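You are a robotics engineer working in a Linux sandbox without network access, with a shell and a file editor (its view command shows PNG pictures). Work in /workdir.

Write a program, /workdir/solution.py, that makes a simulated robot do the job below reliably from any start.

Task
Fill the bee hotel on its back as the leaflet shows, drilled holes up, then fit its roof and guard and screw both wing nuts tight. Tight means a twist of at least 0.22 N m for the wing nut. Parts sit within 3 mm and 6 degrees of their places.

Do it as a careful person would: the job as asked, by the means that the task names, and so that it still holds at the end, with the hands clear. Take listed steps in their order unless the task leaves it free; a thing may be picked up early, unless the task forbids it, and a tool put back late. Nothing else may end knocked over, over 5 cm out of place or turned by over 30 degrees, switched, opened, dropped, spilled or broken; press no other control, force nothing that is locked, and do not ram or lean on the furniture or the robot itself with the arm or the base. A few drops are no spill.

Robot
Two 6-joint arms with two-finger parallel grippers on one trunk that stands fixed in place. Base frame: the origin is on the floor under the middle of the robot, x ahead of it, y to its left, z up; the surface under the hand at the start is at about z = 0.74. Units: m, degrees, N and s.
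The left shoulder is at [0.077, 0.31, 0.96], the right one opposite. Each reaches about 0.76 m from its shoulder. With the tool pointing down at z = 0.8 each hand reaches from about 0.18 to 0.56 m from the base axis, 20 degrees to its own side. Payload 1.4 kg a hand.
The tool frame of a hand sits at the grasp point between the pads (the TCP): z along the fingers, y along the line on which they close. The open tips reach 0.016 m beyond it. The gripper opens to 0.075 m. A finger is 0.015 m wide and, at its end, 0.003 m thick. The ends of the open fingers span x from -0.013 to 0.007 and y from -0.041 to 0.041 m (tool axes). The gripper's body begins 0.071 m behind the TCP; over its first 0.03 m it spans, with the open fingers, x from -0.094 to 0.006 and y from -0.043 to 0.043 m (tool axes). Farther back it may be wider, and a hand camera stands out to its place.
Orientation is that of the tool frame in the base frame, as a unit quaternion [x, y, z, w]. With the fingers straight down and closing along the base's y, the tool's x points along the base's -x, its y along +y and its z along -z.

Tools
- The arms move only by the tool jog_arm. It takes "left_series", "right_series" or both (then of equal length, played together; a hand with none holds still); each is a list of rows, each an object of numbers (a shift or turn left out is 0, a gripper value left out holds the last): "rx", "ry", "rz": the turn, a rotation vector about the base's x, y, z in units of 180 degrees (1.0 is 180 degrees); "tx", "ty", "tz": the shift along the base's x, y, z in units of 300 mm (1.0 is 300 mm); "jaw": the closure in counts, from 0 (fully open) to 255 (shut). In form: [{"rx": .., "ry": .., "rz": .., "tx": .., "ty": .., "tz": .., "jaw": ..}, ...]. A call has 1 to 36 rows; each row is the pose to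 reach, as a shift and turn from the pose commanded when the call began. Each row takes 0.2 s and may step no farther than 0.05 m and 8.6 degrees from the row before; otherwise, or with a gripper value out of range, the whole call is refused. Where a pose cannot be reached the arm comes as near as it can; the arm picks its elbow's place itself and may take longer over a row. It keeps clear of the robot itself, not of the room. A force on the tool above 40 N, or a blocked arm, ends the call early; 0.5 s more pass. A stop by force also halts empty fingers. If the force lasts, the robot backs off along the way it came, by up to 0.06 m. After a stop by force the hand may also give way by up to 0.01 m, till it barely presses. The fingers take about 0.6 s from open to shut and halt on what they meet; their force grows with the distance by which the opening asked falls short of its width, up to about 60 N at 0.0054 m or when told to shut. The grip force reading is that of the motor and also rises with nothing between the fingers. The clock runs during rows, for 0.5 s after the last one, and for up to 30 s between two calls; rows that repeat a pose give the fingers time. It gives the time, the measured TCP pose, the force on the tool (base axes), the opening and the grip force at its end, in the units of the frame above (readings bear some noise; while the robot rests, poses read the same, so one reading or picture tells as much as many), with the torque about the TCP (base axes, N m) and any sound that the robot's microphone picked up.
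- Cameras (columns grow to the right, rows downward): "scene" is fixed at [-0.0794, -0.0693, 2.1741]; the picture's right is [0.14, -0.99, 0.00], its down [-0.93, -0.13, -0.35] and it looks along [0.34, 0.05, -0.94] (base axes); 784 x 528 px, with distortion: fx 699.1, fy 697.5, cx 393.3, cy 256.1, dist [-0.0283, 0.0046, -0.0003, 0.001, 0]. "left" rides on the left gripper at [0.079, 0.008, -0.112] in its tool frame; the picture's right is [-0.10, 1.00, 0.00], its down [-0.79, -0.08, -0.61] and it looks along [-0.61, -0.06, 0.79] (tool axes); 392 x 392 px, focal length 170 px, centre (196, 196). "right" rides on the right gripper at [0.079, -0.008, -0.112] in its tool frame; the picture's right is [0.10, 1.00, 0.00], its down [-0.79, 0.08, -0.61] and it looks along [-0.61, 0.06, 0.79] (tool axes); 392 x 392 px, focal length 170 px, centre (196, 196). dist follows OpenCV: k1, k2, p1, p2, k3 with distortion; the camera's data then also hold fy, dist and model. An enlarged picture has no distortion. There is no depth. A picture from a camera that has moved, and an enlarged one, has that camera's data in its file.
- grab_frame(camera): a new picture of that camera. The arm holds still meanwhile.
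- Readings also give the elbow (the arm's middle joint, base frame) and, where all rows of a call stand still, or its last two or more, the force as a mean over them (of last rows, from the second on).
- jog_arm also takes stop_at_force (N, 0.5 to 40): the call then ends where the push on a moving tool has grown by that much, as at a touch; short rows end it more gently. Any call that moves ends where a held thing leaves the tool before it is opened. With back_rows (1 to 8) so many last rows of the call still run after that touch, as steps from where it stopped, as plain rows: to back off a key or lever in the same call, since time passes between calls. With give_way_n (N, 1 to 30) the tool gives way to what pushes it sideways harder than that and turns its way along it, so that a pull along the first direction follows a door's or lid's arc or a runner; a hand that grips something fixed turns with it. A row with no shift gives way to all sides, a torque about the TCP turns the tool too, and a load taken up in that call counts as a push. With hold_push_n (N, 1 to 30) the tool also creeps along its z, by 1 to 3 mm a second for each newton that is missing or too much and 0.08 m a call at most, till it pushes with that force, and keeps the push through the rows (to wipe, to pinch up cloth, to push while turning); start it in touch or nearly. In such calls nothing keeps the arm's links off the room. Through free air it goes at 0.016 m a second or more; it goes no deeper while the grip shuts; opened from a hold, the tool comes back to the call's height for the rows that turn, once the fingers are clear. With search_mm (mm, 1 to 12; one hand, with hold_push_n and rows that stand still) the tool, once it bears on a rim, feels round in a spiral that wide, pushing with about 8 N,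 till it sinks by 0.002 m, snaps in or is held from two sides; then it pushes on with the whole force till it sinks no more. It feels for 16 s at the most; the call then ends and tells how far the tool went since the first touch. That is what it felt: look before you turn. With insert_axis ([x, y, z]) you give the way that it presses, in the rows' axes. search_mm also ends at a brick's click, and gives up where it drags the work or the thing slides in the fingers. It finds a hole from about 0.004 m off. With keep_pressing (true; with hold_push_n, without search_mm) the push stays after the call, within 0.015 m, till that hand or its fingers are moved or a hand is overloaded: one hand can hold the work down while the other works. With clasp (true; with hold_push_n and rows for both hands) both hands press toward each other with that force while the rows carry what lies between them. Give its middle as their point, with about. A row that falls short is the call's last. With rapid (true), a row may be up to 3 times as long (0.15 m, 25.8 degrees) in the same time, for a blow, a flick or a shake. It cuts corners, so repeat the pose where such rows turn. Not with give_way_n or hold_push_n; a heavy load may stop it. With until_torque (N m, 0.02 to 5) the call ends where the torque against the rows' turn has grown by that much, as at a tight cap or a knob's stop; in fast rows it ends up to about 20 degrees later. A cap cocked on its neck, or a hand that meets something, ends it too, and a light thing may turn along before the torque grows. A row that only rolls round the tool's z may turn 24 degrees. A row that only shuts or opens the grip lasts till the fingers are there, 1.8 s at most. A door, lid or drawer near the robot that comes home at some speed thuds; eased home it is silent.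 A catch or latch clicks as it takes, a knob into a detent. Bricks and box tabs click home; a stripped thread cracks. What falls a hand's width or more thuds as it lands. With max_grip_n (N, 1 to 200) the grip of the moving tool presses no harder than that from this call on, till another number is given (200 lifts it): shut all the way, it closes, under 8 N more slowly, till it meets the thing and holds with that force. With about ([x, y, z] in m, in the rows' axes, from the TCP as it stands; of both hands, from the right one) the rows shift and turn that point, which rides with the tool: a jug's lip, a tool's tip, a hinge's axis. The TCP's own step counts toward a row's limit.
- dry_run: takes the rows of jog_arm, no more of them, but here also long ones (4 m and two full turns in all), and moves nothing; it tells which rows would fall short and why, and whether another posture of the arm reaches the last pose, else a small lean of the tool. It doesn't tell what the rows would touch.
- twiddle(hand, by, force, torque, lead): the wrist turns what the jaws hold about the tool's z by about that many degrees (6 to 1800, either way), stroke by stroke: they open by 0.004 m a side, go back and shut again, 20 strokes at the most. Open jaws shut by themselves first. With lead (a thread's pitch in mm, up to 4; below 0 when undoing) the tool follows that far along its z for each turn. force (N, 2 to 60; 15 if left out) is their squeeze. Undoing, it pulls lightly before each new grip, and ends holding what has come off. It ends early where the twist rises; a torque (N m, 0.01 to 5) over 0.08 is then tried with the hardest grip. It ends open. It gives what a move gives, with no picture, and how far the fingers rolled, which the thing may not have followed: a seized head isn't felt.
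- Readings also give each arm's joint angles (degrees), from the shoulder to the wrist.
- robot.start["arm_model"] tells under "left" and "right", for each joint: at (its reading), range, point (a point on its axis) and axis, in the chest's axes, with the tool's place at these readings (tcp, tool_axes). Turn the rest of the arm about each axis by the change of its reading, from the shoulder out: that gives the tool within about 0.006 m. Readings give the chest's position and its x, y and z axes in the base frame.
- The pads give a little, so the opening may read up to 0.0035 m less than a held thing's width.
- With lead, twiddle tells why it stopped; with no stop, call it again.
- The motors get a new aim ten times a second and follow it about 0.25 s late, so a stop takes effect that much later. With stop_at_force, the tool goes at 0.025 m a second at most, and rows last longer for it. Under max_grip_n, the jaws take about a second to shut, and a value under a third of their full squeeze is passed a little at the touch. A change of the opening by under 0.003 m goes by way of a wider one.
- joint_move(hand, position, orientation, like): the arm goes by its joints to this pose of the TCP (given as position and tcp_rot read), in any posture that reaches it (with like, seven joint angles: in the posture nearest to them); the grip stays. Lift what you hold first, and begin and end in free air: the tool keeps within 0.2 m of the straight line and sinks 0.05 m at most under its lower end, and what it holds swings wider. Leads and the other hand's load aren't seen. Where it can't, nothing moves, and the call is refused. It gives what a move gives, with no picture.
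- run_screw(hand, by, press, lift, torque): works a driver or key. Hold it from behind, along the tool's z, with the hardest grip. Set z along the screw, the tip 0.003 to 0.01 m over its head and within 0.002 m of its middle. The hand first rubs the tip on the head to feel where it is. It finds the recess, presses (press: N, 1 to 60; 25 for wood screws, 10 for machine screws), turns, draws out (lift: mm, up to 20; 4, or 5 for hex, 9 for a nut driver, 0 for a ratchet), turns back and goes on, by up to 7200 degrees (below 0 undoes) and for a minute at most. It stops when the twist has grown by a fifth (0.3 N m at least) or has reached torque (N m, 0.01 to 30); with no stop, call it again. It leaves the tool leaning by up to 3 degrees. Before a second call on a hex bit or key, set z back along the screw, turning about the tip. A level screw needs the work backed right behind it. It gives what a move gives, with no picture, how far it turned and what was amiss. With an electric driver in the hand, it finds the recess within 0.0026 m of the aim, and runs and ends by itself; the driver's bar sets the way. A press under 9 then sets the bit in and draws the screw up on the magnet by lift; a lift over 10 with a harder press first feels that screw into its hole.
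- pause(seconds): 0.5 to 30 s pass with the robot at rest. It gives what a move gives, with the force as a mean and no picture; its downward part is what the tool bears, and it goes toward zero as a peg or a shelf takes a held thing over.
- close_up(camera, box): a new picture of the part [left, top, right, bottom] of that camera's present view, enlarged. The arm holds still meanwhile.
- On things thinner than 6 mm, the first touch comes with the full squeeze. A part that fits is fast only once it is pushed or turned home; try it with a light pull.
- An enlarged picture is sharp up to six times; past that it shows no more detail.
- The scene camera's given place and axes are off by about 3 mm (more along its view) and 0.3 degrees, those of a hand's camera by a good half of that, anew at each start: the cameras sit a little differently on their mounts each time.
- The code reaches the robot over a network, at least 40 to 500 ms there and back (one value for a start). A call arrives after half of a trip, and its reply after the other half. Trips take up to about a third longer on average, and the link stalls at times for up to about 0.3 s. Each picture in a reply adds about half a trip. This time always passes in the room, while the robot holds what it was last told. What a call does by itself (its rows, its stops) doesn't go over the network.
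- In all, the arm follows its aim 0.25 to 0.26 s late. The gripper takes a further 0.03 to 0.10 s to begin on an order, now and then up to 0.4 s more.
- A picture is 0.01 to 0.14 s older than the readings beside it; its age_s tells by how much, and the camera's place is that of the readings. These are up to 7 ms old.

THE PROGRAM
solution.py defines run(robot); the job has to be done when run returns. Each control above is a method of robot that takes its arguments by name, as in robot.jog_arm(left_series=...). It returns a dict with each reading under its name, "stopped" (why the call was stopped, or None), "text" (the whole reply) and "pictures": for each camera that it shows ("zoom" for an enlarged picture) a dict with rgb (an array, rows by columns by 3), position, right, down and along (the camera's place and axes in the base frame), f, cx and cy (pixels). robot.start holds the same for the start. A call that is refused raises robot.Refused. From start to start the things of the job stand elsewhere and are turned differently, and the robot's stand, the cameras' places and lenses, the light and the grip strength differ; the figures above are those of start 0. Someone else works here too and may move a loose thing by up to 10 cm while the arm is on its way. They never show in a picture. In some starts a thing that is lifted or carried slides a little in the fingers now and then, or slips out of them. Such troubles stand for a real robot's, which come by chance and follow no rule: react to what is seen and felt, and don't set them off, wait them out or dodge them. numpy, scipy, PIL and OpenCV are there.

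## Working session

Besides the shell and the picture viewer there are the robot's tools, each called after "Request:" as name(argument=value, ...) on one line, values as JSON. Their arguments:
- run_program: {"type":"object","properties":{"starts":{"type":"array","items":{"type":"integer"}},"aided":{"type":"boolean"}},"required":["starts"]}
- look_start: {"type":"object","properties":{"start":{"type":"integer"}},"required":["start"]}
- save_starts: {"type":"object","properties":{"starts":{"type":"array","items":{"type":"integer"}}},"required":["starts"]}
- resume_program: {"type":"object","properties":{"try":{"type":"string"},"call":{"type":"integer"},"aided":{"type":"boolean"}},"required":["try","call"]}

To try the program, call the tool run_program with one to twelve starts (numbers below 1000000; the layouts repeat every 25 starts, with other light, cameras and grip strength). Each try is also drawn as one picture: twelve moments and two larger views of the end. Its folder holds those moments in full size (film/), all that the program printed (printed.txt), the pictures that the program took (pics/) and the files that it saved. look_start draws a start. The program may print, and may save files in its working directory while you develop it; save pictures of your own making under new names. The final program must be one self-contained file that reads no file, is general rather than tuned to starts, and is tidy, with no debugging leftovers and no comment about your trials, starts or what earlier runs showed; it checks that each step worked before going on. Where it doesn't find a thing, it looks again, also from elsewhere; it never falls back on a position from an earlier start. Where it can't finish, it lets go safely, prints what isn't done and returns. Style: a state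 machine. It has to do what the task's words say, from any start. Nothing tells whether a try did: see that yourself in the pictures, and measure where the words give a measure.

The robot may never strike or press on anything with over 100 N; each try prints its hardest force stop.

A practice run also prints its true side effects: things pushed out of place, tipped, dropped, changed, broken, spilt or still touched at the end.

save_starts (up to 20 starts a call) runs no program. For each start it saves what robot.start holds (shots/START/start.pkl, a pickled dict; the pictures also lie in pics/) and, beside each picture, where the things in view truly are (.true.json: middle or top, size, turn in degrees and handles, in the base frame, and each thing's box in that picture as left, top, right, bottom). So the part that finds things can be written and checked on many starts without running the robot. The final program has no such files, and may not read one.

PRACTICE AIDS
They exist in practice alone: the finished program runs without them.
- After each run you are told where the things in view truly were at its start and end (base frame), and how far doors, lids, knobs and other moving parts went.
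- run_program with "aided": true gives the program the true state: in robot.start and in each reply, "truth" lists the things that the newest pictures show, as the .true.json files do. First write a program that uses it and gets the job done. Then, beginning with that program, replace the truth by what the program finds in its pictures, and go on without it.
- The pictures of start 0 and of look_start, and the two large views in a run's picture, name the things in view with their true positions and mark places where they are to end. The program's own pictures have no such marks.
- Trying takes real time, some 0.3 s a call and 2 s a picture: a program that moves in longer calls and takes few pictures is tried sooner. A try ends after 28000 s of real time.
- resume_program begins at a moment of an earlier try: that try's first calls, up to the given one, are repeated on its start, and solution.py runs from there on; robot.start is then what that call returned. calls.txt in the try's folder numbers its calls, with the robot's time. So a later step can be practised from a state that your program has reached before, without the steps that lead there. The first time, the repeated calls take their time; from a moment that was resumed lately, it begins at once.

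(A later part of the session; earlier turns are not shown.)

```bash
cd /workdir; cat src/planner.py src/world.py
```

```text
from world import *

HOVER, LOOK_HEIGHT = 0.04, 0.011
SPARE_GAPS, RELEASE_GAP = (0.022, 0.011), 0.009
REGRIP_COST = 9.0
COMPARTMENTS = [(a * 0.055, b * 0.045, 0) for a in (-1, 1) for b in (-1, 1)]


class Goals:
    """Poses at which a thing may be let go, with what each costs and the things that lie in its way."""

    def __init__(self, poses, costs, place=None, blockers=None):
        self.poses, self.costs, self.place = np.array(poses).reshape(-1, 4, 4), np.array(costs, float), place
        self.blockers = blockers or [[]] * len(self.costs)


class Transfer:
    """One pick and one release. `frame` is the thing's own frame turned by a symmetry, `hand` the tool's pose in it."""

    def __init__(self, arm, thing, grip, frame, hand, gap, release):
        self.arm, self.thing, self.grip, self.frame, self.hand, self.gap = arm, thing, grip, frame, hand, gap
        self.release, self.cost, self.blockers = release, release.cost, list(release.blockers)

    @property
    def T(self):
        return self.thing.T @ self.frame @ self.hand


class Release:
    """Where a held thing is to be let go: in its place, or on the table when that is None."""

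    def __init__(self, cost=np.inf, T=None, place=None, gap=None, blockers=()):
        self.cost, self.T, self.place, self.gap, self.blockers = cost, T, place, gap, blockers


def way_out(hands):
    """The direction in which open fingers leave a thing: upward, along their pads."""
    closing = hands[..., :3, 1]
    up = Z - closing * closing[..., 2:]
    return up / np.linalg.norm(up, axis=-1, keepdims=True).clip(1e-6)


def lean_of(hands):
    return np.degrees(np.arccos(np.clip(-hands[..., 2, 2], -1, 1)))


def strain(arm, hands, lift, easy_lean, most_lean):
    """What each tool pose costs the arm, which also has to reach it lifted; infinite where it can't."""
    cost, lean = np.full(hands.shape[:-2], np.inf), lean_of(hands)
    keep = lean < most_lean
    q = arm.joints(hands[keep])
    margin = np.minimum(joint_margin(q), joint_margin(arm.joints(shifted(hands[keep], lift * Z))))
    cost[keep] = np.where(margin > 2.5, excess(-margin, -14, 7) + (q[:, 5] / 150) ** 2 + (lean[keep] / easy_lean) ** 2, np.inf)
    return cost


def cheapest(costs, count):
    order = np.argsort(costs, axis=None)[:count]
    return order[np.isfinite(costs.ravel()[order])]


class Planner:
    """Chooses the arm, the grip and the goal for the next move of a thing."""

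    def __init__(self, world, arms):
        self.world, self.arms, self.failures, self.settled = world, arms, [], None

    def shun(self, hand):
        """Make poses like this one, at which a step has failed, dearer."""
        self.failures.append(hand)

    def shunned(self, hands):
        cost = np.zeros(hands.shape[:-2])
        for failed in self.failures:
            near = np.linalg.norm(hands[..., :3, 3] - failed[:3, 3], axis=-1) < 0.025
            cost += 2.0 * near * ((hands[..., :3, :3] * failed[:3, :3]).sum((-1, -2)) > 2.85)
        return cost

    def insertions(self, thing, place):
        seat = self.world.one(CASE).T @ place.T
        others = [other for other in self.world.without(thing, *self.world.hotel()) if other.kind is not TRUNK]
        cost, blockers = self.world.crowding(seat[None], thing.shape.spheres, others, roomy=0.004)
        poses = [shifted(seat, height * Z) @ same for height in place.releases for same in place.turns]
        costs = np.repeat(cost + 60 * np.array(place.releases), len(place.turns))
        return Goals(poses, costs, place, blockers * len(poses))

    def rests(self, arm, thing):
        """Ways to set a thing down: upright, or if need be lying with its top toward the arm."""
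        kind, poses, costs = thing.kind, [], []
        tilts = (0, -12, 12, -22, 22) if kind is NUT else (0,)
        standing = [(turn(X, tilt), range(0, 360, 15), REGRIP_COST + abs(tilt) / 15) for tilt in tilts]
        lying = [(R @ same, None, 2.5 * REGRIP_COST) for R, _, _ in kind.postures[1:] for same in (UPRIGHT, turn(Z, 180))]
        for postures in (standing, lying):
            radius = max((np.linalg.norm(((kind.shape.corners - kind.shape.middle) @ R.T)[:, :2], axis=1).max()
                          for R, _, _ in postures), default=0)
            for spot, spot_cost in self.world.spots(arm, thing, radius) if postures else ():
                for R, yaws, cost in postures:
                    facing = heading(ARM_BASE[arm.side] - spot) - heading(R[:, 2])
                    for yaw in yaws or facing + np.arange(-45, 46, 15):
                        poses.append(kind.resting(turn(Z, yaw) @ R, *spot))
                        costs.append(cost + spot_cost)
        return Goals(poses, costs)

    def pick_costs(self, arm, thing):
        """The tool poses for each grip, symmetry and skew, and what each costs before looking at the room."""
        kind = thing.kind
        hands = thing.T @ kind.symmetries[:, None] @ np.array([grip.skewed for grip in kind.grips])[:, None]
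        costs = strain(arm, hands, 0.03, 35, 80) + (SKEWS / 9) ** 2 + (SKEWS != 0) + self.shunned(hands)
        return hands, costs + np.array([grip.cost for grip in kind.grips])[:, None, None]

    def roof_costs(self, poses):
        """For each pose of the case, the strain of bringing the roof there; it is too large to be set down on the way."""
        best = np.full(len(poses), 30.0 * len(self.world.loose(ROOF)))
        for roof in self.world.loose(ROOF):
            for arm in self.arms:
                picks = self.pick_costs(arm, roof)[1].min((1, 2))
                usable = cheapest(picks, 60)
                hands = poses[:, None] @ ROOF_PLACE.T @ np.array([grip.T for grip in ROOF.grips])[usable]
                costs = picks[usable] + strain(arm, hands, ROOF_PLACE.entry + LOOK_HEIGHT + 0.015, 15, 30)
                best = np.minimum(best, costs.min(1, initial=np.inf))
        return best

    def site_costs(self, poses):
        """How well the case would stand at each pose for the rest of the job, and what lies in its way there."""
        def farthest(side, points):
            return np.linalg.norm(carried(poses, points)[..., :2] - ARM_BASE[side][:2], axis=-1).max(-1)

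        world = self.world
        cost = excess(farthest("left", COMPARTMENTS), 0.46, 0.04) + excess(farthest("right", COMPARTMENTS), 0.48, 0.06)
        cost += excess(farthest("right", [(0, 0.125, 0)]), 0.47, 0.04)
        for stud in (vec(STUD_X, 0, 0), vec(-STUD_X, 0, 0)):
            cost += excess(np.minimum(*(farthest(side, [stud]) for side in ARM_BASE)), 0.43, 0.015)
        feet = CASE.shape.spheres[CASE.shape.spheres[:, 2] < 0.02] + (0, 0, 0.001, 0)
        eaves = placed(ROOF_PLACE.T, ROOF.shape.spheres[ROOF.shape.spheres[:, 2] < 0.02])
        for spheres, inset, scale in ((feet, 0.025, 0.012), (eaves, 0.005, 0.02)):
            front = carried(inv(world.one(BENCH).T) @ poses, spheres[:, :3])[..., 0].min(-1)
            cost += excess(TABLE_FRONT - front, -inset, scale)
        others = world.without(*world.hotel())
        large = [other for other in others if other.kind in (*GROUND, LEAFLET, ROOF, GUARD)]
        small = [other for other in others if other not in large and other.kind is not TRUNK]
        blockers = [[] for _ in poses]
        for part in np.array_split(cheapest(cost, 900), 9):
            if len(part):
                room = gaps(poses[part], np.vstack([feet, eaves]), large).min(1)
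                cost[part] += np.where(room > 0.004, excess(-room, -0.02, 0.009), np.inf)
                room = gaps(poses[part], feet, small, 0.05)
                cost[part] += np.where(room < 0.015, 6.0, excess(-room, -0.05, 0.025)).sum(1)
                for k, row in zip(part, room < 0.015):
                    blockers[k] = [small[j] for j in np.flatnonzero(row)] or None
                cost[part] += self.roof_costs(poses[part])
        cost[[row == [] for row in blockers]] = np.inf
        return cost, [row or [] for row in blockers]

    def sites(self):
        """The best poses for the case in the lane between the tray and the parts board."""
        case, bench = self.world.one(CASE), self.world.one(BENCH)
        places = [apply(bench.T, (x, y, 0))[:2] for x in np.arange(-0.11, 0.03, 0.015) for y in np.arange(-0.345, -0.23, 0.015)]
        turns = np.array([turn(Z, heading(bench.T[:, 0]) + yaw) for yaw in range(0, 360, 30)])
        poses = np.array([pose(R, (*place, TABLE)) for R in turns for place in places])
        cost, blockers = self.site_costs(poses)
        best = cheapest(cost + (1 - poses[:, :3, 0] @ case.T[:3, 0]), 60)
        return Goals(poses[best], cost[best], None, [blockers[k] for k in best])

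    def better_sites(self):
        """The sites to which the case should be moved; None if it may stay, which holds until it is found elsewhere."""
        case = self.world.one(CASE)
        if self.settled is None or norm(difference(case.T, self.settled) * np.repeat([1, 0.1], 3)) > 0.02:
            sites, bother = self.sites(), 4 if self.world.hotel() == [case] else 15
            if sites.costs.min(initial=np.inf) + bother < self.site_costs(case.T[None])[0][0]:
                return sites
            self.settled = case.T
        return None

    def goal_strain(self, arm, goals, hand):
        """The cost of each goal for a thing held with the tool at `hand` in its frame, before looking at the room."""
        hands = goals.poses @ hand
        costs = goals.costs + self.shunned(hands)
        if arm.load is not None:
            costs += (3 - (hands[:, :3, :3] * arm.T[:3, :3]).sum((1, 2))) / 8
        if goals.place is None:
            return costs + strain(arm, hands, HOVER, 35, 70)
        return costs + strain(arm, hands, goals.place.entry + LOOK_HEIGHT, 15, 33)

    def release(self, arm, thing, hand, width, options):
        """The best of the goals for a thing held with the tool at `hand` in its frame."""
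        best = Release()
        others = self.world.without(*self.world.hotel()) if thing.kind is CASE else self.world.without(thing)
        for goals in options:
            costs = self.goal_strain(arm, goals, hand)
            chosen = cheapest(costs, 100)
            if len(chosen) and costs[chosen[0]] < best.cost:
                gap = min(width + (RELEASE_GAP if goals.place else SPARE_GAPS[0]), FULL_GAP)
                crowding, blockers = self.world.crowding(goals.poses[chosen] @ hand, arm.spheres(gap), others,
                                                         roomy=0.005 if goals.place else ROOMY)
                if arm.load is not None:
                    crowding[[bool(goals.blockers[k] + row) for k, row in zip(chosen, blockers)]] = np.inf
                k = np.argmin(costs[chosen] + crowding)
                if costs[chosen[k]] + crowding[k] < best.cost:
                    best = Release(costs[chosen[k]] + crowding[k], goals.poses[chosen[k]], goals.place, gap,
                                   goals.blockers[chosen[k]] + blockers[k])
        return best

    def transfer(self, arm, thing, options, limit):
        """The cheapest pick and release by this arm, if there is one under the limit."""
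        kind, best = thing.kind, None
        hands, picks = self.pick_costs(arm, thing)
        bounds = picks.min((1, 2))
        for k in np.flatnonzero(bounds < limit):
            bounds[k] += min(self.goal_strain(arm, goals, kind.grips[k].T).min(initial=np.inf) for goals in options)
        for k in np.argsort(bounds):
            if bounds[k] >= limit:
                break
            grip, chosen = kind.grips[k], cheapest(picks[k], 60)
            release = self.release(arm, thing, grip.T, grip.width, options)
            for gap in sorted({min(grip.width + spare, FULL_GAP) for spare in SPARE_GAPS}, reverse=True):
                if release.cost + picks[k].min() >= limit:
                    break
                crowding, blockers = self.world.crowding(hands[k].reshape(-1, 4, 4)[chosen], arm.spheres(gap), self.world.without(), thing)
                costs = picks[k].ravel()[chosen] + crowding + release.cost
                j = np.argmin(costs)
                if costs[j] < limit:
                    same, skew = divmod(chosen[j], len(SKEWS))
                    best = Transfer(arm, thing, grip, kind.symmetries[same], grip.skewed[skew], gap, release)
                    best.cost = limit = costs[j]
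                    best.blockers += blockers[j]
        return best

    def options(self, arm, thing, place, sites):
        """The goals for a thing: its place, if that is due, and spots on the table; for the case, its sites."""
        if thing.kind is CASE:
            return [sites]
        return ([self.insertions(thing, place)] if place else []) + [self.rests(arm, thing)]

    def best(self, things, place=None, sites=None):
        """The cheapest transfer of any of the things, by either arm."""
        best = None
        pairs = [(norm((thing.middle - ARM_BASE[arm.side])[:2]), thing, arm) for thing in things for arm in self.arms]
        pairs = sorted((entry for entry in pairs if entry[0] < 0.79), key=lambda entry: abs(entry[0] - 0.35))
        for direct in (True, False) if place else (False,):
            for _, thing, arm in pairs:
                limit = best.cost if best else 200.0
                if direct or limit > REGRIP_COST + 2:
                    options = [self.insertions(thing, place)] if direct else self.options(arm, thing, None, sites)
                    best = self.transfer(arm, thing, options, limit) or best
        return best
from find import *
from arm import *
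import collections

TOUCHING, ROOMY, FAR_OFF = 0.002, 0.012, 0.03
BLOCKER_COST = 15.0
UNSEEN_TOP = TABLE + 0.078
PROBE = 0.008


def gaps(poses, spheres, bodies, most=FAR_OFF):
    """For each pose of the spheres, their least distance to each body, up to `most`."""
    centres = carried(poses, spheres[:, :3]).reshape(-1, 3)
    radii = np.tile(spheres[:, 3], len(poses))
    low, high, reach = centres.min(0), centres.max(0), most + spheres[:, 3].max()
    found = np.full((len(poses), len(bodies)), most)
    for k, body in enumerate(bodies):
        if norm(body.middle - body.middle.clip(low, high)) < body.shape.radius + reach:
            local = body.local(centres)
            near = np.flatnonzero((np.abs(local - body.shape.middle) - body.shape.half).max(1) < radii + most)
            for part in np.array_split(near, len(near) // 8000 + 1) if len(near) else ():
                np.minimum.at(found[:, k], part // len(spheres), body.shape.distance(local[part]) - radii[part])
    return found


def lowest(poses, spheres):
    return (carried(poses, spheres[:, :3])[..., 2] - spheres[:, 3]).min(-1)


class World:
    """All that is known of the table: the things on it and the room between them."""

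    def __init__(self):
        self.things = [Thing(TRUNK, np.eye(4))]
        self.in_hand, self.reserved = [], []

    def one(self, kind):
        return next((thing for thing in self.things if thing.kind is kind), None)

    def loose(self, kind):
        return [thing for thing in self.things if thing.kind is kind and thing.seat is None]

    def hotel(self):
        """The case and the parts fitted to it."""
        return [thing for thing in self.things if thing.kind is CASE or thing.seat is not None]

    def landmark(self):
        """The piece by which the hotel is seen best."""
        return next((part for part in self.hotel() if part.kind is GUARD), self.one(CASE))

    def missing(self, wanted):
        return wanted - collections.Counter(thing.kind for thing in self.things if thing.seat is None)

    def without(self, *things):
        """What stands on the table, but for these things."""
        return [thing for thing in self.things if thing not in things and thing not in self.in_hand]

    def known(self, *but):
        return self.without(self.one(TRUNK), *but)

    def solids(self, *but):
        """The things that can hide others."""
        return [thing for thing in self.known(*but) if thing.kind not in GROUND]

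    def take(self, thing):
        self.in_hand = self.hotel() if thing.kind is CASE else [thing]

    def put(self, thing, T):
        self.in_hand = []
        self.move(thing, T)

    def forget(self, thing):
        self.in_hand = []
        self.things = self.without(thing)

    def reserve(self, site):
        """Keep the room free that the case and its roof take at this pose."""
        self.reserved = [Body(CASE.shape, site), Body(ROOF.shape, site @ ROOF_PLACE.T)]

    def move(self, thing, T):
        """Note a thing's new pose; the parts of the hotel go together."""
        case = self.one(CASE)
        if thing.seat is not None:
            thing, T = case, T @ inv(thing.seat)
        thing.T = T
        for part in self.things:
            if part.seat is not None:
                part.T = case.T @ part.seat

    def crowding(self, poses, spheres, others, target=None, roomy=ROOMY):
        """What it costs to be at each pose among the others, and which loose ones would first have to go.

        The table, the tray and the thing to be gripped may be approached very closely."""
        room = np.column_stack([gaps(poses, spheres, others, roomy), lowest(poses, spheres) - TABLE])
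        room += TOUCHING * np.array([other.kind in GROUND or other is target for other in others] + [True])
        stays = np.array([other.kind in (*FIXED, CASE) or other.seat is not None or other is target for other in others] + [True])
        blocked = room < TOUCHING
        cost = excess(-room.clip(TOUCHING), -roomy, 0.45 * roomy).sum(1) + BLOCKER_COST * blocked.sum(1)
        cost[(blocked & stays).any(1)] = np.inf
        return cost, [[others[k] for k in np.flatnonzero(row)] for row in blocked[:, :-1]]

    def spots(self, arm, thing, radius, count=6):
        """Level, free places in easy reach of the arm where a thing of this radius can be set down, with their costs."""
        x, y = np.meshgrid(np.arange(0.2, 0.56, 0.012), np.arange(-0.72, 0.72, 0.012))
        points = np.stack([x.ravel(), y.ravel(), np.full(x.size, TABLE)], 1)
        away = np.linalg.norm((points - ARM_BASE[arm.side])[:, :2], axis=1)
        x, y, _ = self.one(BENCH).local(points).T
        keep = (np.abs(away - 0.37) < 0.13) & (np.minimum(x - TABLE_FRONT, np.minimum(TABLE_LEFT - y, y - TABLE_RIGHT)) > radius + 0.03)
        points, cost = points[keep], excess(np.abs(away[keep] - 0.37), 0.03, 0.05)
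        ground = [other for other in self.things if other.kind in GROUND]
        for slab in ground:
            points[(np.abs(slab.local(points)[:, :2]) < np.subtract(TRAY_HALF, radius + PROBE)).all(1), 2] = TRAY
        steps = np.linspace(-radius, radius, round(radius / PROBE) + 2)
        disc = np.array([(a, b, PROBE + 0.001, PROBE) for a in steps for b in steps if math.hypot(a, b) < radius + PROBE])
        poses = shifted(np.eye(4), points)
        cost[gaps(poses, disc, ground, 0.001).min(1) < 0] = np.inf
        others = [other for other in self.solids(thing) if other.seat is None] + self.reserved
        room = gaps(poses, vec(0, 0, 0.01, radius)[None], others, 0.07).min(1)
        cost += np.where(room > 0.015, excess(-room, -0.07, 0.025), np.inf)
        found = []
        while len(found) < count and np.isfinite(cost).any():
            best = np.argmin(cost)
            found.append((points[best], cost[best]))
            cost[np.linalg.norm(points - points[best], axis=1) < 0.045] = np.inf
        return found

    def route(self, arm, goal, gap=None):
        """Corners of a way for the arm to these joint angles: up, across above everything, and down."""
        if joint_margin(goal) < -1:
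            raise Setback("the goal is out of reach")
        spheres, others = arm.outline(max(arm.gap, gap or 0)), self.without()
        level = TABLE + 0.03 if self.one(CASE) in self.in_hand else UNSEEN_TOP
        middle = arm.station(0.3, -MIRROR[arm.side] * heading(arm.tool((arm.q + goal) / 2)[:3, 3] - ARM_BASE[arm.side]), 20, 1.12)
        for height in level + np.arange(0.008, 0.16, 0.015):
            up, down = rise(arm, arm.q, spheres, height), rise(arm, goal, spheres, height)[::-1]
            for detour in ([], [middle]):
                poses = np.array([arm.tool(q) for q in joint_steps([up[-1], *detour, down[0]])])
                room = gaps(poses, spheres, others)
                needed = [min(0.018, room[0, k] - 0.002, room[-1, k] - 0.002) if other.kind in (TRUNK, LEAFLET) else 0.018
                          for k, other in enumerate(others)]
                if lowest(poses, spheres).min() > level and (room > needed).all():
                    return up[1:] + detour + down
        raise Setback("there is no free way for the arm")


def rise(arm, q, spheres, height):
    """Joint angles from q straight up till the spheres are above the height; the hand leans out where it has to."""
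    corners, T = [q], arm.tool(q)
    across = cross(unit((T[:3, 3] - ARM_BASE[arm.side]) * (1, 1, 0)), Z)
    while lowest(T, spheres) < height - 0.001:
        T = shifted(T, min(0.025, height - lowest(T, spheres)) * Z)
        poses = np.array([turned(T, turn(across, lean), T[:3, 3]) for lean in range(0, 25, 3)])
        reached = np.flatnonzero(joint_margin(arm.joints(poses)) > 1.5)
        if not len(reached):
            break
        T = poses[reached[0]]
        corners.append(arm.joints(T))
    return corners
```

```bash
cd /workdir; cat src/kinds.py src/fit.py src/cam.py
```

```text
from things import *

UPRIGHT, LYING, ON_EDGE = np.eye(3), turn(Y, 90), turn(X, 90)
END_OVER_END = pose(turn(Y, 180), LENGTH * Z)
HALF_TURN = range(0, 180, 12)
SKEWS = vec(0, -7, 7, -14, 14, -21, 21, -28, 28)


class Grip:
    """A pinch at a point of a thing, which lies `beyond` the TCP. The fingers slant from its axis toward `way`.

    T is the hand's pose in the thing's frame. Shut from a skewed pose, the pads turn the thing to match."""

    def __init__(self, width, point, way, slant, beyond=0.008, cost=0.0, frame=np.eye(4)):
        R, point = tool_axes(way, slant), vec(*point)
        T = pose(R, point - beyond * R[:, 2])
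        self.skewed = frame @ np.array([turned(T, turn(cross(R[:, 1], Z), skew), point) for skew in SKEWS])
        self.T, self.width, self.cost = self.skewed[0], width, cost


def top_grips(widths, frames=(np.eye(4),)):
    """Pinches near the top of a filling, for its width across each way."""
    return [Grip(width, (0, 0, LENGTH - depth), way, slant, beyond, cost + 40 * (width - min(widths.values())), frame)
            for way, width in widths.items() for frame in frames for slant in range(-90, 91, 5)
            for depth, beyond, cost in ((0.004, 0.008, 0.4), (0.008, 0.011, 0.8), (0.018, 0.0105, 0.2), (0.018, 0.006, 0.0))]


def divider_grips():
    return [Grip(0.0078, (x, 0, LENGTH - depth), 0, slant, cost=cost + abs(x) * 20)
            for x in (-0.04, -0.02, 0.02, 0.04) for slant in range(-30, 31, 10) for depth, cost in ((0.011, 0), (0.005, 0.5))]


def case_grips():
    spots = [(0.0157, (x, b * 0.0662), 0) for x in (-0.04, -0.014, 0.014, 0.04) for b in (-1, 1)]
    spots += [(0.0159, (a * 0.077, y), 90) for y in (-0.03, 0.03) for a in (-1, 1)]
    return [Grip(width, (*point, RIM - depth), way + back, slant, cost=cost + 30 * min(map(abs, point)))
            for width, point, way in spots for back in (0, 180) for slant in range(-20, 41, 10)
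            for depth, cost in ((0.014, 0), (0.004, 4))]


def roof_grips():
    grips = []
    for a in (-1, 1):
        along = unit([a * ROOF_FOOT, -ROOF_APEX, 0])
        ridge = vec(0, ROOF_APEX + ROOF_BOARD / abs(along[0]) / 2, ROOF_TOP - 0.011)
        grips += [Grip(ROOF_BOARD, ridge + away * along, heading(along) + back, slant, cost=40 * away)
                  for away in (0.025, 0.04, 0.055) for back in (0, 180) for slant in range(-30, 51, 10)]
    return grips


def nut_grips():
    hub = [Grip(0.0144, (0, 0, 0.011), 0, slant) for slant in range(-30, 31, 10)]
    wings = [Grip(0.0354, (0, 0, 0.0135), 90, way * slant, 0.0125, 2.0) for way in (-1, 1) for slant in range(50, 116, 5)]
    return hub + wings


class Kind:
    """A sort of thing. A posture is a way in which it rests, the turns about the vertical that look different,
    and the height of its outline. The tint is its redness and yellowness beside the table's."""

    def __init__(self, name, shape, postures, tint=None, grips=(), turns=1, reversible=False, weight=0.0, squeeze=20):
        self.name, self.shape, self.postures, self.tint = name, shape, postures, tint
        self.grips, self.weight, self.squeeze = grips, weight, squeeze
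        self.symmetries = np.array([pose(turn(Z, 360 * k / turns)) @ flip for k in range(turns)
                                    for flip in (np.eye(4), END_OVER_END)[:1 + reversible]])

    def resting(self, R, x, y, support):
        """Its pose when it rests, turned by R, with its middle over (x, y)."""
        middle = R @ self.shape.middle
        return pose(R, vec(x - middle[0], y - middle[1], support - (self.shape.corners @ R[2]).min()))


def round_postures(radius):
    return [(UPRIGHT, [0], LENGTH), (LYING, HALF_TURN, 1.2 * radius)]


BOTH_ENDS = (np.eye(4), END_OVER_END)
DIVIDER_POSTURES = [(UPRIGHT, range(0, 180, 3), LENGTH)]
TRUNK = Kind("trunk", trunk_shape(), [])
BENCH = Kind("tray", tray_shape(), [(UPRIGHT, np.arange(-6, 6.1, 0.75), 0.004)])
BOARD = Kind("parts board", board_shape(), [(UPRIGHT, np.arange(-15, 15.1, 1.5), 0.008)])
LEAFLET = Kind("leaflet", leaflet_shape(), [(UPRIGHT, np.arange(-25, 25.1, 1), 0.003)], (-0.1, -0.1))
CASE = Kind("case", case_shape(), [(UPRIGHT, range(0, 180, 6), RIM)], (0.1, -0.02), case_grips(), weight=5.4, squeeze=60)
LONG_DIVIDER = Kind("long divider", divider_shape(0.0735, True), DIVIDER_POSTURES, None, divider_grips(), 2, weight=0.3)
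SHORT_DIVIDER = Kind("short divider", divider_shape(0.0625, False), DIVIDER_POSTURES, None, divider_grips(), 2, weight=0.3)
CANE = Kind("bamboo cane", pipe_shape(0.009, 0.0054), round_postures(0.009), (0.01, 0.2), top_grips({0: 0.018}), 24, True)
TUBE = Kind("nesting tube", pipe_shape(0.012, 0.0089), round_postures(0.012), (0.08, 0.07), top_grips({0: 0.024}), 24, True)
BLOCK = Kind("drilled block", block_shape(), [(UPRIGHT, HALF_TURN, LENGTH), (LYING, HALF_TURN, 0.029), (ON_EDGE, HALF_TURN, 0.051)],
             None, top_grips({0: 0.0508, 90: 0.0288}, BOTH_ENDS), 2, weight=0.4, squeeze=35)
LOG = Kind("birch log", log_shape(), round_postures(0.025), None, top_grips({0: 0.05}, BOTH_ENDS), 24, weight=0.6, squeeze=35)
ROOF = Kind("roof", roof_shape(), [(UPRIGHT, range(0, 360, 4), ROOF_TOP)], (-0.3, 0.0), roof_grips(), weight=2.0, squeeze=55)
GUARD = Kind("guard", guard_shape(), [(UPRIGHT, range(0, 180, 4), GUARD_PLATE)], (-0.3, 0.0),
             [Grip(0.0112, (0, 0, 0.018), 0, slant) for slant in range(-20, 31, 10)], 2, weight=0.5, squeeze=35)
NUT = Kind("wing nut", nut_shape(), [(UPRIGHT, HALF_TURN, 0.014), (turn(X, 107), range(0, 360, 15), 0.009)], (0.03, 0.25),
           nut_grips(), 2)
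GROUND, FIXED, DRILLED = (BENCH, BOARD), (TRUNK, BENCH, BOARD, LEAFLET), (BLOCK, LOG)


class Place:
    """Where a part belongs, in the case's frame, and how far aside it may be and still go in. Above that it is free of
    the case from the height `entry` on, and it may be let go at any of the heights in `releases`."""

    def __init__(self, kind, point, play, entry=RIM - FLOOR, releases=(0.0, 0.009, 0.0165, 0.019), yaws=(0,)):
        self.kind, self.T, self.play, self.entry, self.releases = kind, pose(turn(Z, yaws[0]), point), play, entry, releases
        self.turns = np.array([pose(turn(Z, yaw - yaws[0])) @ same for yaw in yaws for same in kind.symmetries])


ROOF_PLACE = Place(ROOF, (0, 0.083, LEDGE), 0.0012, RIM - LEDGE - 0.004, [0])
PLACES = [Place(LONG_DIVIDER, (0, 0, FLOOR), 0.0007, STUD_TOP - FLOOR - 0.004, [0]),
          Place(SHORT_DIVIDER, (0, 0, FLOOR), 0.0007, releases=[0], yaws=[90]),
          *(Place(CANE, (*peg, FLOOR), 0.0023) for peg in CANE_PEGS),
          *(Place(TUBE, (*peg, FLOOR), 0.0022) for peg in TUBE_PEGS),
          *(Place(BLOCK, (x, -0.031, FLOOR), 0.0012) for x in (0.0196, 0.0534)),
          Place(LOG, (-0.0365, 0.031, FLOOR), 0.002),
          ROOF_PLACE,
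          Place(GUARD, (0, 0, RIM), 0.0007, STUD_TOP - RIM, [0]),
          *(Place(NUT, (a * STUD_X, 0, RIM + GUARD_PLATE), 0.0008, 0.015, [0.006], range(0, 180, 15)) for a in (1, -1))]
from cam import *

EDGE_SHARING = 4


def spread(across, up, tilt, spin, axes=np.eye(3), pivot=np.zeros(3)):
    """How well a pose is known beforehand, as an information matrix.

    The figures are metres and degrees along the given axes, and hold for the point at `pivot` from its origin."""
    sigma = np.concatenate([np.broadcast_to(across, 2), [up], np.radians([*np.broadcast_to(tilt, 2), spin])])
    frame = np.kron(np.eye(2), axes)
    frame[3:, :3] = np.cross(pivot, axes.T).T
    return frame @ np.diag(sigma ** -2.0) @ frame.T


class Fit(Body):
    """A shape laid on its edges in pictures: `quality` is the share of them that were met, `seen` the share in view."""

    def __init__(self, shape, T, quality=0.0, seen=0.0, information=None):
        super().__init__(shape, T)
        self.quality, self.seen, self.information = quality, seen, information


def visible_edges(view, body, others):
    """The body's edge points and directions that the picture can show, and their share of all that face the eye."""
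    eye = body.local(view.eye)
    points, tangents = body.shape.edges(eye)
    facing = body.shape.entry(eye, points, -0.0003) >= 1
    sight = (points - eye) / np.linalg.norm(points - eye, axis=1)[:, None]
    facing &= np.abs((sight * tangents).sum(1)) < 0.97
    points, tangents = points[facing], tangents[facing]
    world = apply(body.T, points)
    shown = view.shows(world, others)
    return points[shown], tangents[shown], float(shown.mean())


def edge_peaks(view, uv, normals, reach):
    """Along each normal: the offsets of the sharp edges within reach, and how much each one counts."""
    steps = np.arange(-reach - 3, reach + 3.01, 0.5, dtype=np.float32)
    along = np.stack([normals[:, 1], -normals[:, 0]], 1)
    grid = (uv[:, None] + normals[:, None] * steps[None, :, None]).astype(np.float32)
    slopes = []
    for k in (-1.3, 1.3):
        line = cv2.remap(view.tone, grid + (k * along[:, None]).astype(np.float32), None, cv2.INTER_LINEAR,
                         borderMode=cv2.BORDER_REPLICATE)
        slopes.append(line[:, 2:] - line[:, :-2])
    slope = np.sqrt(np.maximum((slopes[0] * slopes[1]).sum(2), 0))
    before, here, after = slope[:, 3:-5], slope[:, 4:-4], slope[:, 5:-3]
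    sharp = np.maximum(here - 0.6 * np.minimum(slope[:, :-8], slope[:, 8:]), 0) * ((here >= after) & (here > before))
    offsets = steps[5:-5] + 0.25 * np.clip((before - after) / np.minimum(before - 2 * here + after, -1e-9), -1, 1)
    best = np.argsort(-sharp, axis=1)[:, :4]
    sharp = np.take_along_axis(sharp, best, 1)
    return np.take_along_axis(offsets, best, 1), sharp ** 2 / (sharp ** 2 + 0.014 ** 2) * (1 + np.minimum(sharp, 0.1) * 3)


def fit_edges(views, shape, guess, prior, reach, others=(), start=None, slack=0.0):
    """Move the shape from its guessed pose, by up to about `reach` metres, onto the edges in the pictures.

    `slack` is the distance by which each picture may be off to the side."""
    T, asides = guess if start is None else start, np.zeros(2 * len(views))
    belief = np.eye(6 + len(asides))
    belief[:6, :6] = prior
    for stage in (1.0, 0.5, 0.0):
        rows, offsets, weights, widths, seen = [], [], [], [], 0.0
        for k, view in enumerate(views):
            points, tangents, share = visible_edges(view, Body(shape, T), others)
            seen = max(seen, share)
            if len(points) < 4:
                continue
            world = apply(T, points)
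            uv, normals, pull = view.across(world, tangents @ T[:3, :3].T)
            scale = np.median(np.linalg.norm(pull, axis=1))
            finest = math.hypot(0.75, 0.25 * slack * scale)
            pixels = float(np.clip(stage * reach * scale, 3 * finest, 24))
            found = edge_peaks(view, uv + slack * scale * asides[2 * k:2 * k + 2], normals, round(pixels))
            own = np.zeros((len(uv), len(asides)))
            own[:, 2 * k:2 * k + 2] = slack * scale * normals
            rows.append(np.hstack([pull, np.cross(world - T[:3, 3], pull), own]))
            offsets.append(found[0])
            weights.append(found[1])
            widths.append(np.tile([pixels, finest], (len(uv), 1)))
        if not rows:
            return Fit(shape, T)
        rows, offsets, weights, widths = (np.concatenate(a) for a in (rows, offsets, weights, widths))
        step, back = np.zeros(len(belief)), np.append(difference(guess, T), -asides)
        for narrow in (0.6, 0.45, 0.3, 0.22, 0.15):
            sigma = np.maximum(widths[:, 0] * narrow, widths[:, 1])
            votes = weights * np.exp(-0.5 * ((offsets - (rows @ step)[:, None]) / sigma[:, None]) ** 2)
            total = votes.sum(1)
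            trust = total / (total + 0.25) / sigma ** 2 / EDGE_SHARING
            information = rows.T @ (rows * trust[:, None])
            target = (votes * offsets).sum(1) / (total + 1e-9)
            step = np.linalg.solve(information + belief, rows.T @ (trust * target) + belief @ back)
        T, asides = nudged(T, step[:6]), asides + step[6:]
    return Fit(shape, T, float(np.minimum(votes.max(1), 1).mean()), seen, information[:6, :6])


def sweep(view, body, others, reach):
    """The body's pose after the level shift, within reach, that lays its edges best on the picture's."""
    points, tangents, _ = visible_edges(view, body, others)
    if len(points) < 8:
        return body.T
    world = apply(body.T, points)
    uv, normals, pull = view.across(world, tangents @ body.T[:3, :3].T)
    step = max(reach / 12, 1.2 / np.median(np.linalg.norm(pull, axis=1)))
    steps = np.arange(-int(reach / step), int(reach / step) + 1) * step
    shifts = np.array([(x, y, 0) for x in steps for y in steps])
    grid = view.project(world + shifts[:, None]).astype(np.float32)
    soft = cv2.GaussianBlur(view.tone, (0, 0), 0.5 * step * np.median(np.linalg.norm(pull, axis=1)))
    dx, dy = (cv2.remap(cv2.Sobel(soft, cv2.CV_32F, *order, scale=0.25), grid, None, cv2.INTER_LINEAR)
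              for order in ((1, 0), (0, 1)))
    across = ((dx * normals[:, :1] + dy * normals[:, 1:]) ** 2).sum(2)
    total = (dx * dx + dy * dy).sum(2)
    score = ((2 * across - total) / (total + 0.03 ** 2)).mean(1) - 0.03 * (shifts ** 2).sum(1) / reach ** 2
    return shifted(body.T, shifts[np.argmax(score)])
from kinds import *


class View:
    """A hand camera's picture. T has the columns right, down, along and the eye; `hand` hides part of it."""

    def __init__(self, data, T, hand, wood=None):
        self.rgb = np.asarray(data["rgb"])
        self.T = T
        self.f = float(data["f"])
        self.centre = vec(data["cx"], data["cy"]) - 0.5
        self.size = vec(self.rgb.shape[1], self.rgb.shape[0])
        self.hand = hand
        self.wood = self.table_colour() if wood is None else wood

    @property
    def eye(self):
        return self.T[:3, 3]

    def tone(self):
        """The picture on a scale where the table top is a neutral grey, whatever the light and the camera."""
        return cv2.GaussianBlur(np.sqrt(self.rgb * (0.5 / self.wood).astype(np.float32) + np.float32(0.02)), (0, 0), 0.7)

    def table_colour(self):
        x, y = np.meshgrid(np.arange(0.3, 0.65, 0.005), np.arange(-0.4, 0.4, 0.005))
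        points = np.stack([x.ravel(), y.ravel(), np.full(x.size, TABLE)], 1)
        u, v = self.project(points[self.shows(points)]).astype(int).T
        return np.median(self.rgb[v, u], axis=0) + 1.0

    def clear(self):
        """1 where the hand leaves the picture free."""
        u, v = np.meshgrid(*((np.arange(64) + 0.5) * n / 64 - 0.5 for n in self.size))
        far = self.eye + 0.3 * self.rays(np.stack([u.ravel(), v.ravel()], 1))
        free = ~self.hand.hides(self.eye, far, 0.003).reshape(64, 64)
        return cv2.resize(free.astype(np.float32), tuple(self.size.astype(int)))

    def depth(self, points):
        return (points - self.eye) @ self.T[:3, 2]

    def project(self, points):
        local = (points - self.eye) @ self.T[:3, :3]
        return self.f * local[..., :2] / np.maximum(local[..., 2:], 1e-4) + self.centre

    def rays(self, uv):
        flat = (np.asarray(uv, float) - self.centre) / self.f
        return flat @ self.T[:3, :2].T + self.T[:3, 2]

    def on_level(self, uv, z):
        d = self.rays(uv)
        return self.eye + d * ((z - self.eye[2]) / d[..., 2])[..., None]

    def across(self, points, tangents):
        """Pixels of edge points, the edges' normals there, and pixels along these per metre of a point's shift."""
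        uv = self.project(points)
        along = self.project(points + 1e-4 * tangents) - uv
        normals = np.stack([-along[:, 1], along[:, 0]], 1) / (np.linalg.norm(along, axis=1)[:, None] + 1e-12)
        local = np.column_stack([self.f * normals, -(normals * (uv - self.centre)).sum(1)])
        return uv, normals, local @ self.T[:3, :3].T / self.depth(points)[:, None]

    def shows(self, points, others=()):
        """Which points lie in the picture, hidden neither by the hand nor by the other bodies."""
        uv = self.project(points)
        shown = (self.depth(points) > 0.02) & (uv > 3).all(1) & (uv < self.size - 4).all(1)
        if shown.any():
            shown &= ~self.hand.hides(self.eye, points, 0.0015)
            sight = unit(points.mean(0) - self.eye)
            for body in others:
                aside = norm(cross(body.middle - self.eye, sight))
                if aside < body.shape.radius + np.ptp(points, axis=0).max():
                    shown &= ~body.hides(self.eye, points, 0.0003)
        return shown


def camera_pose(data):
    return pose(orthonormal(np.array([data["right"], data["down"], data["along"]], float).T), data["position"])
```

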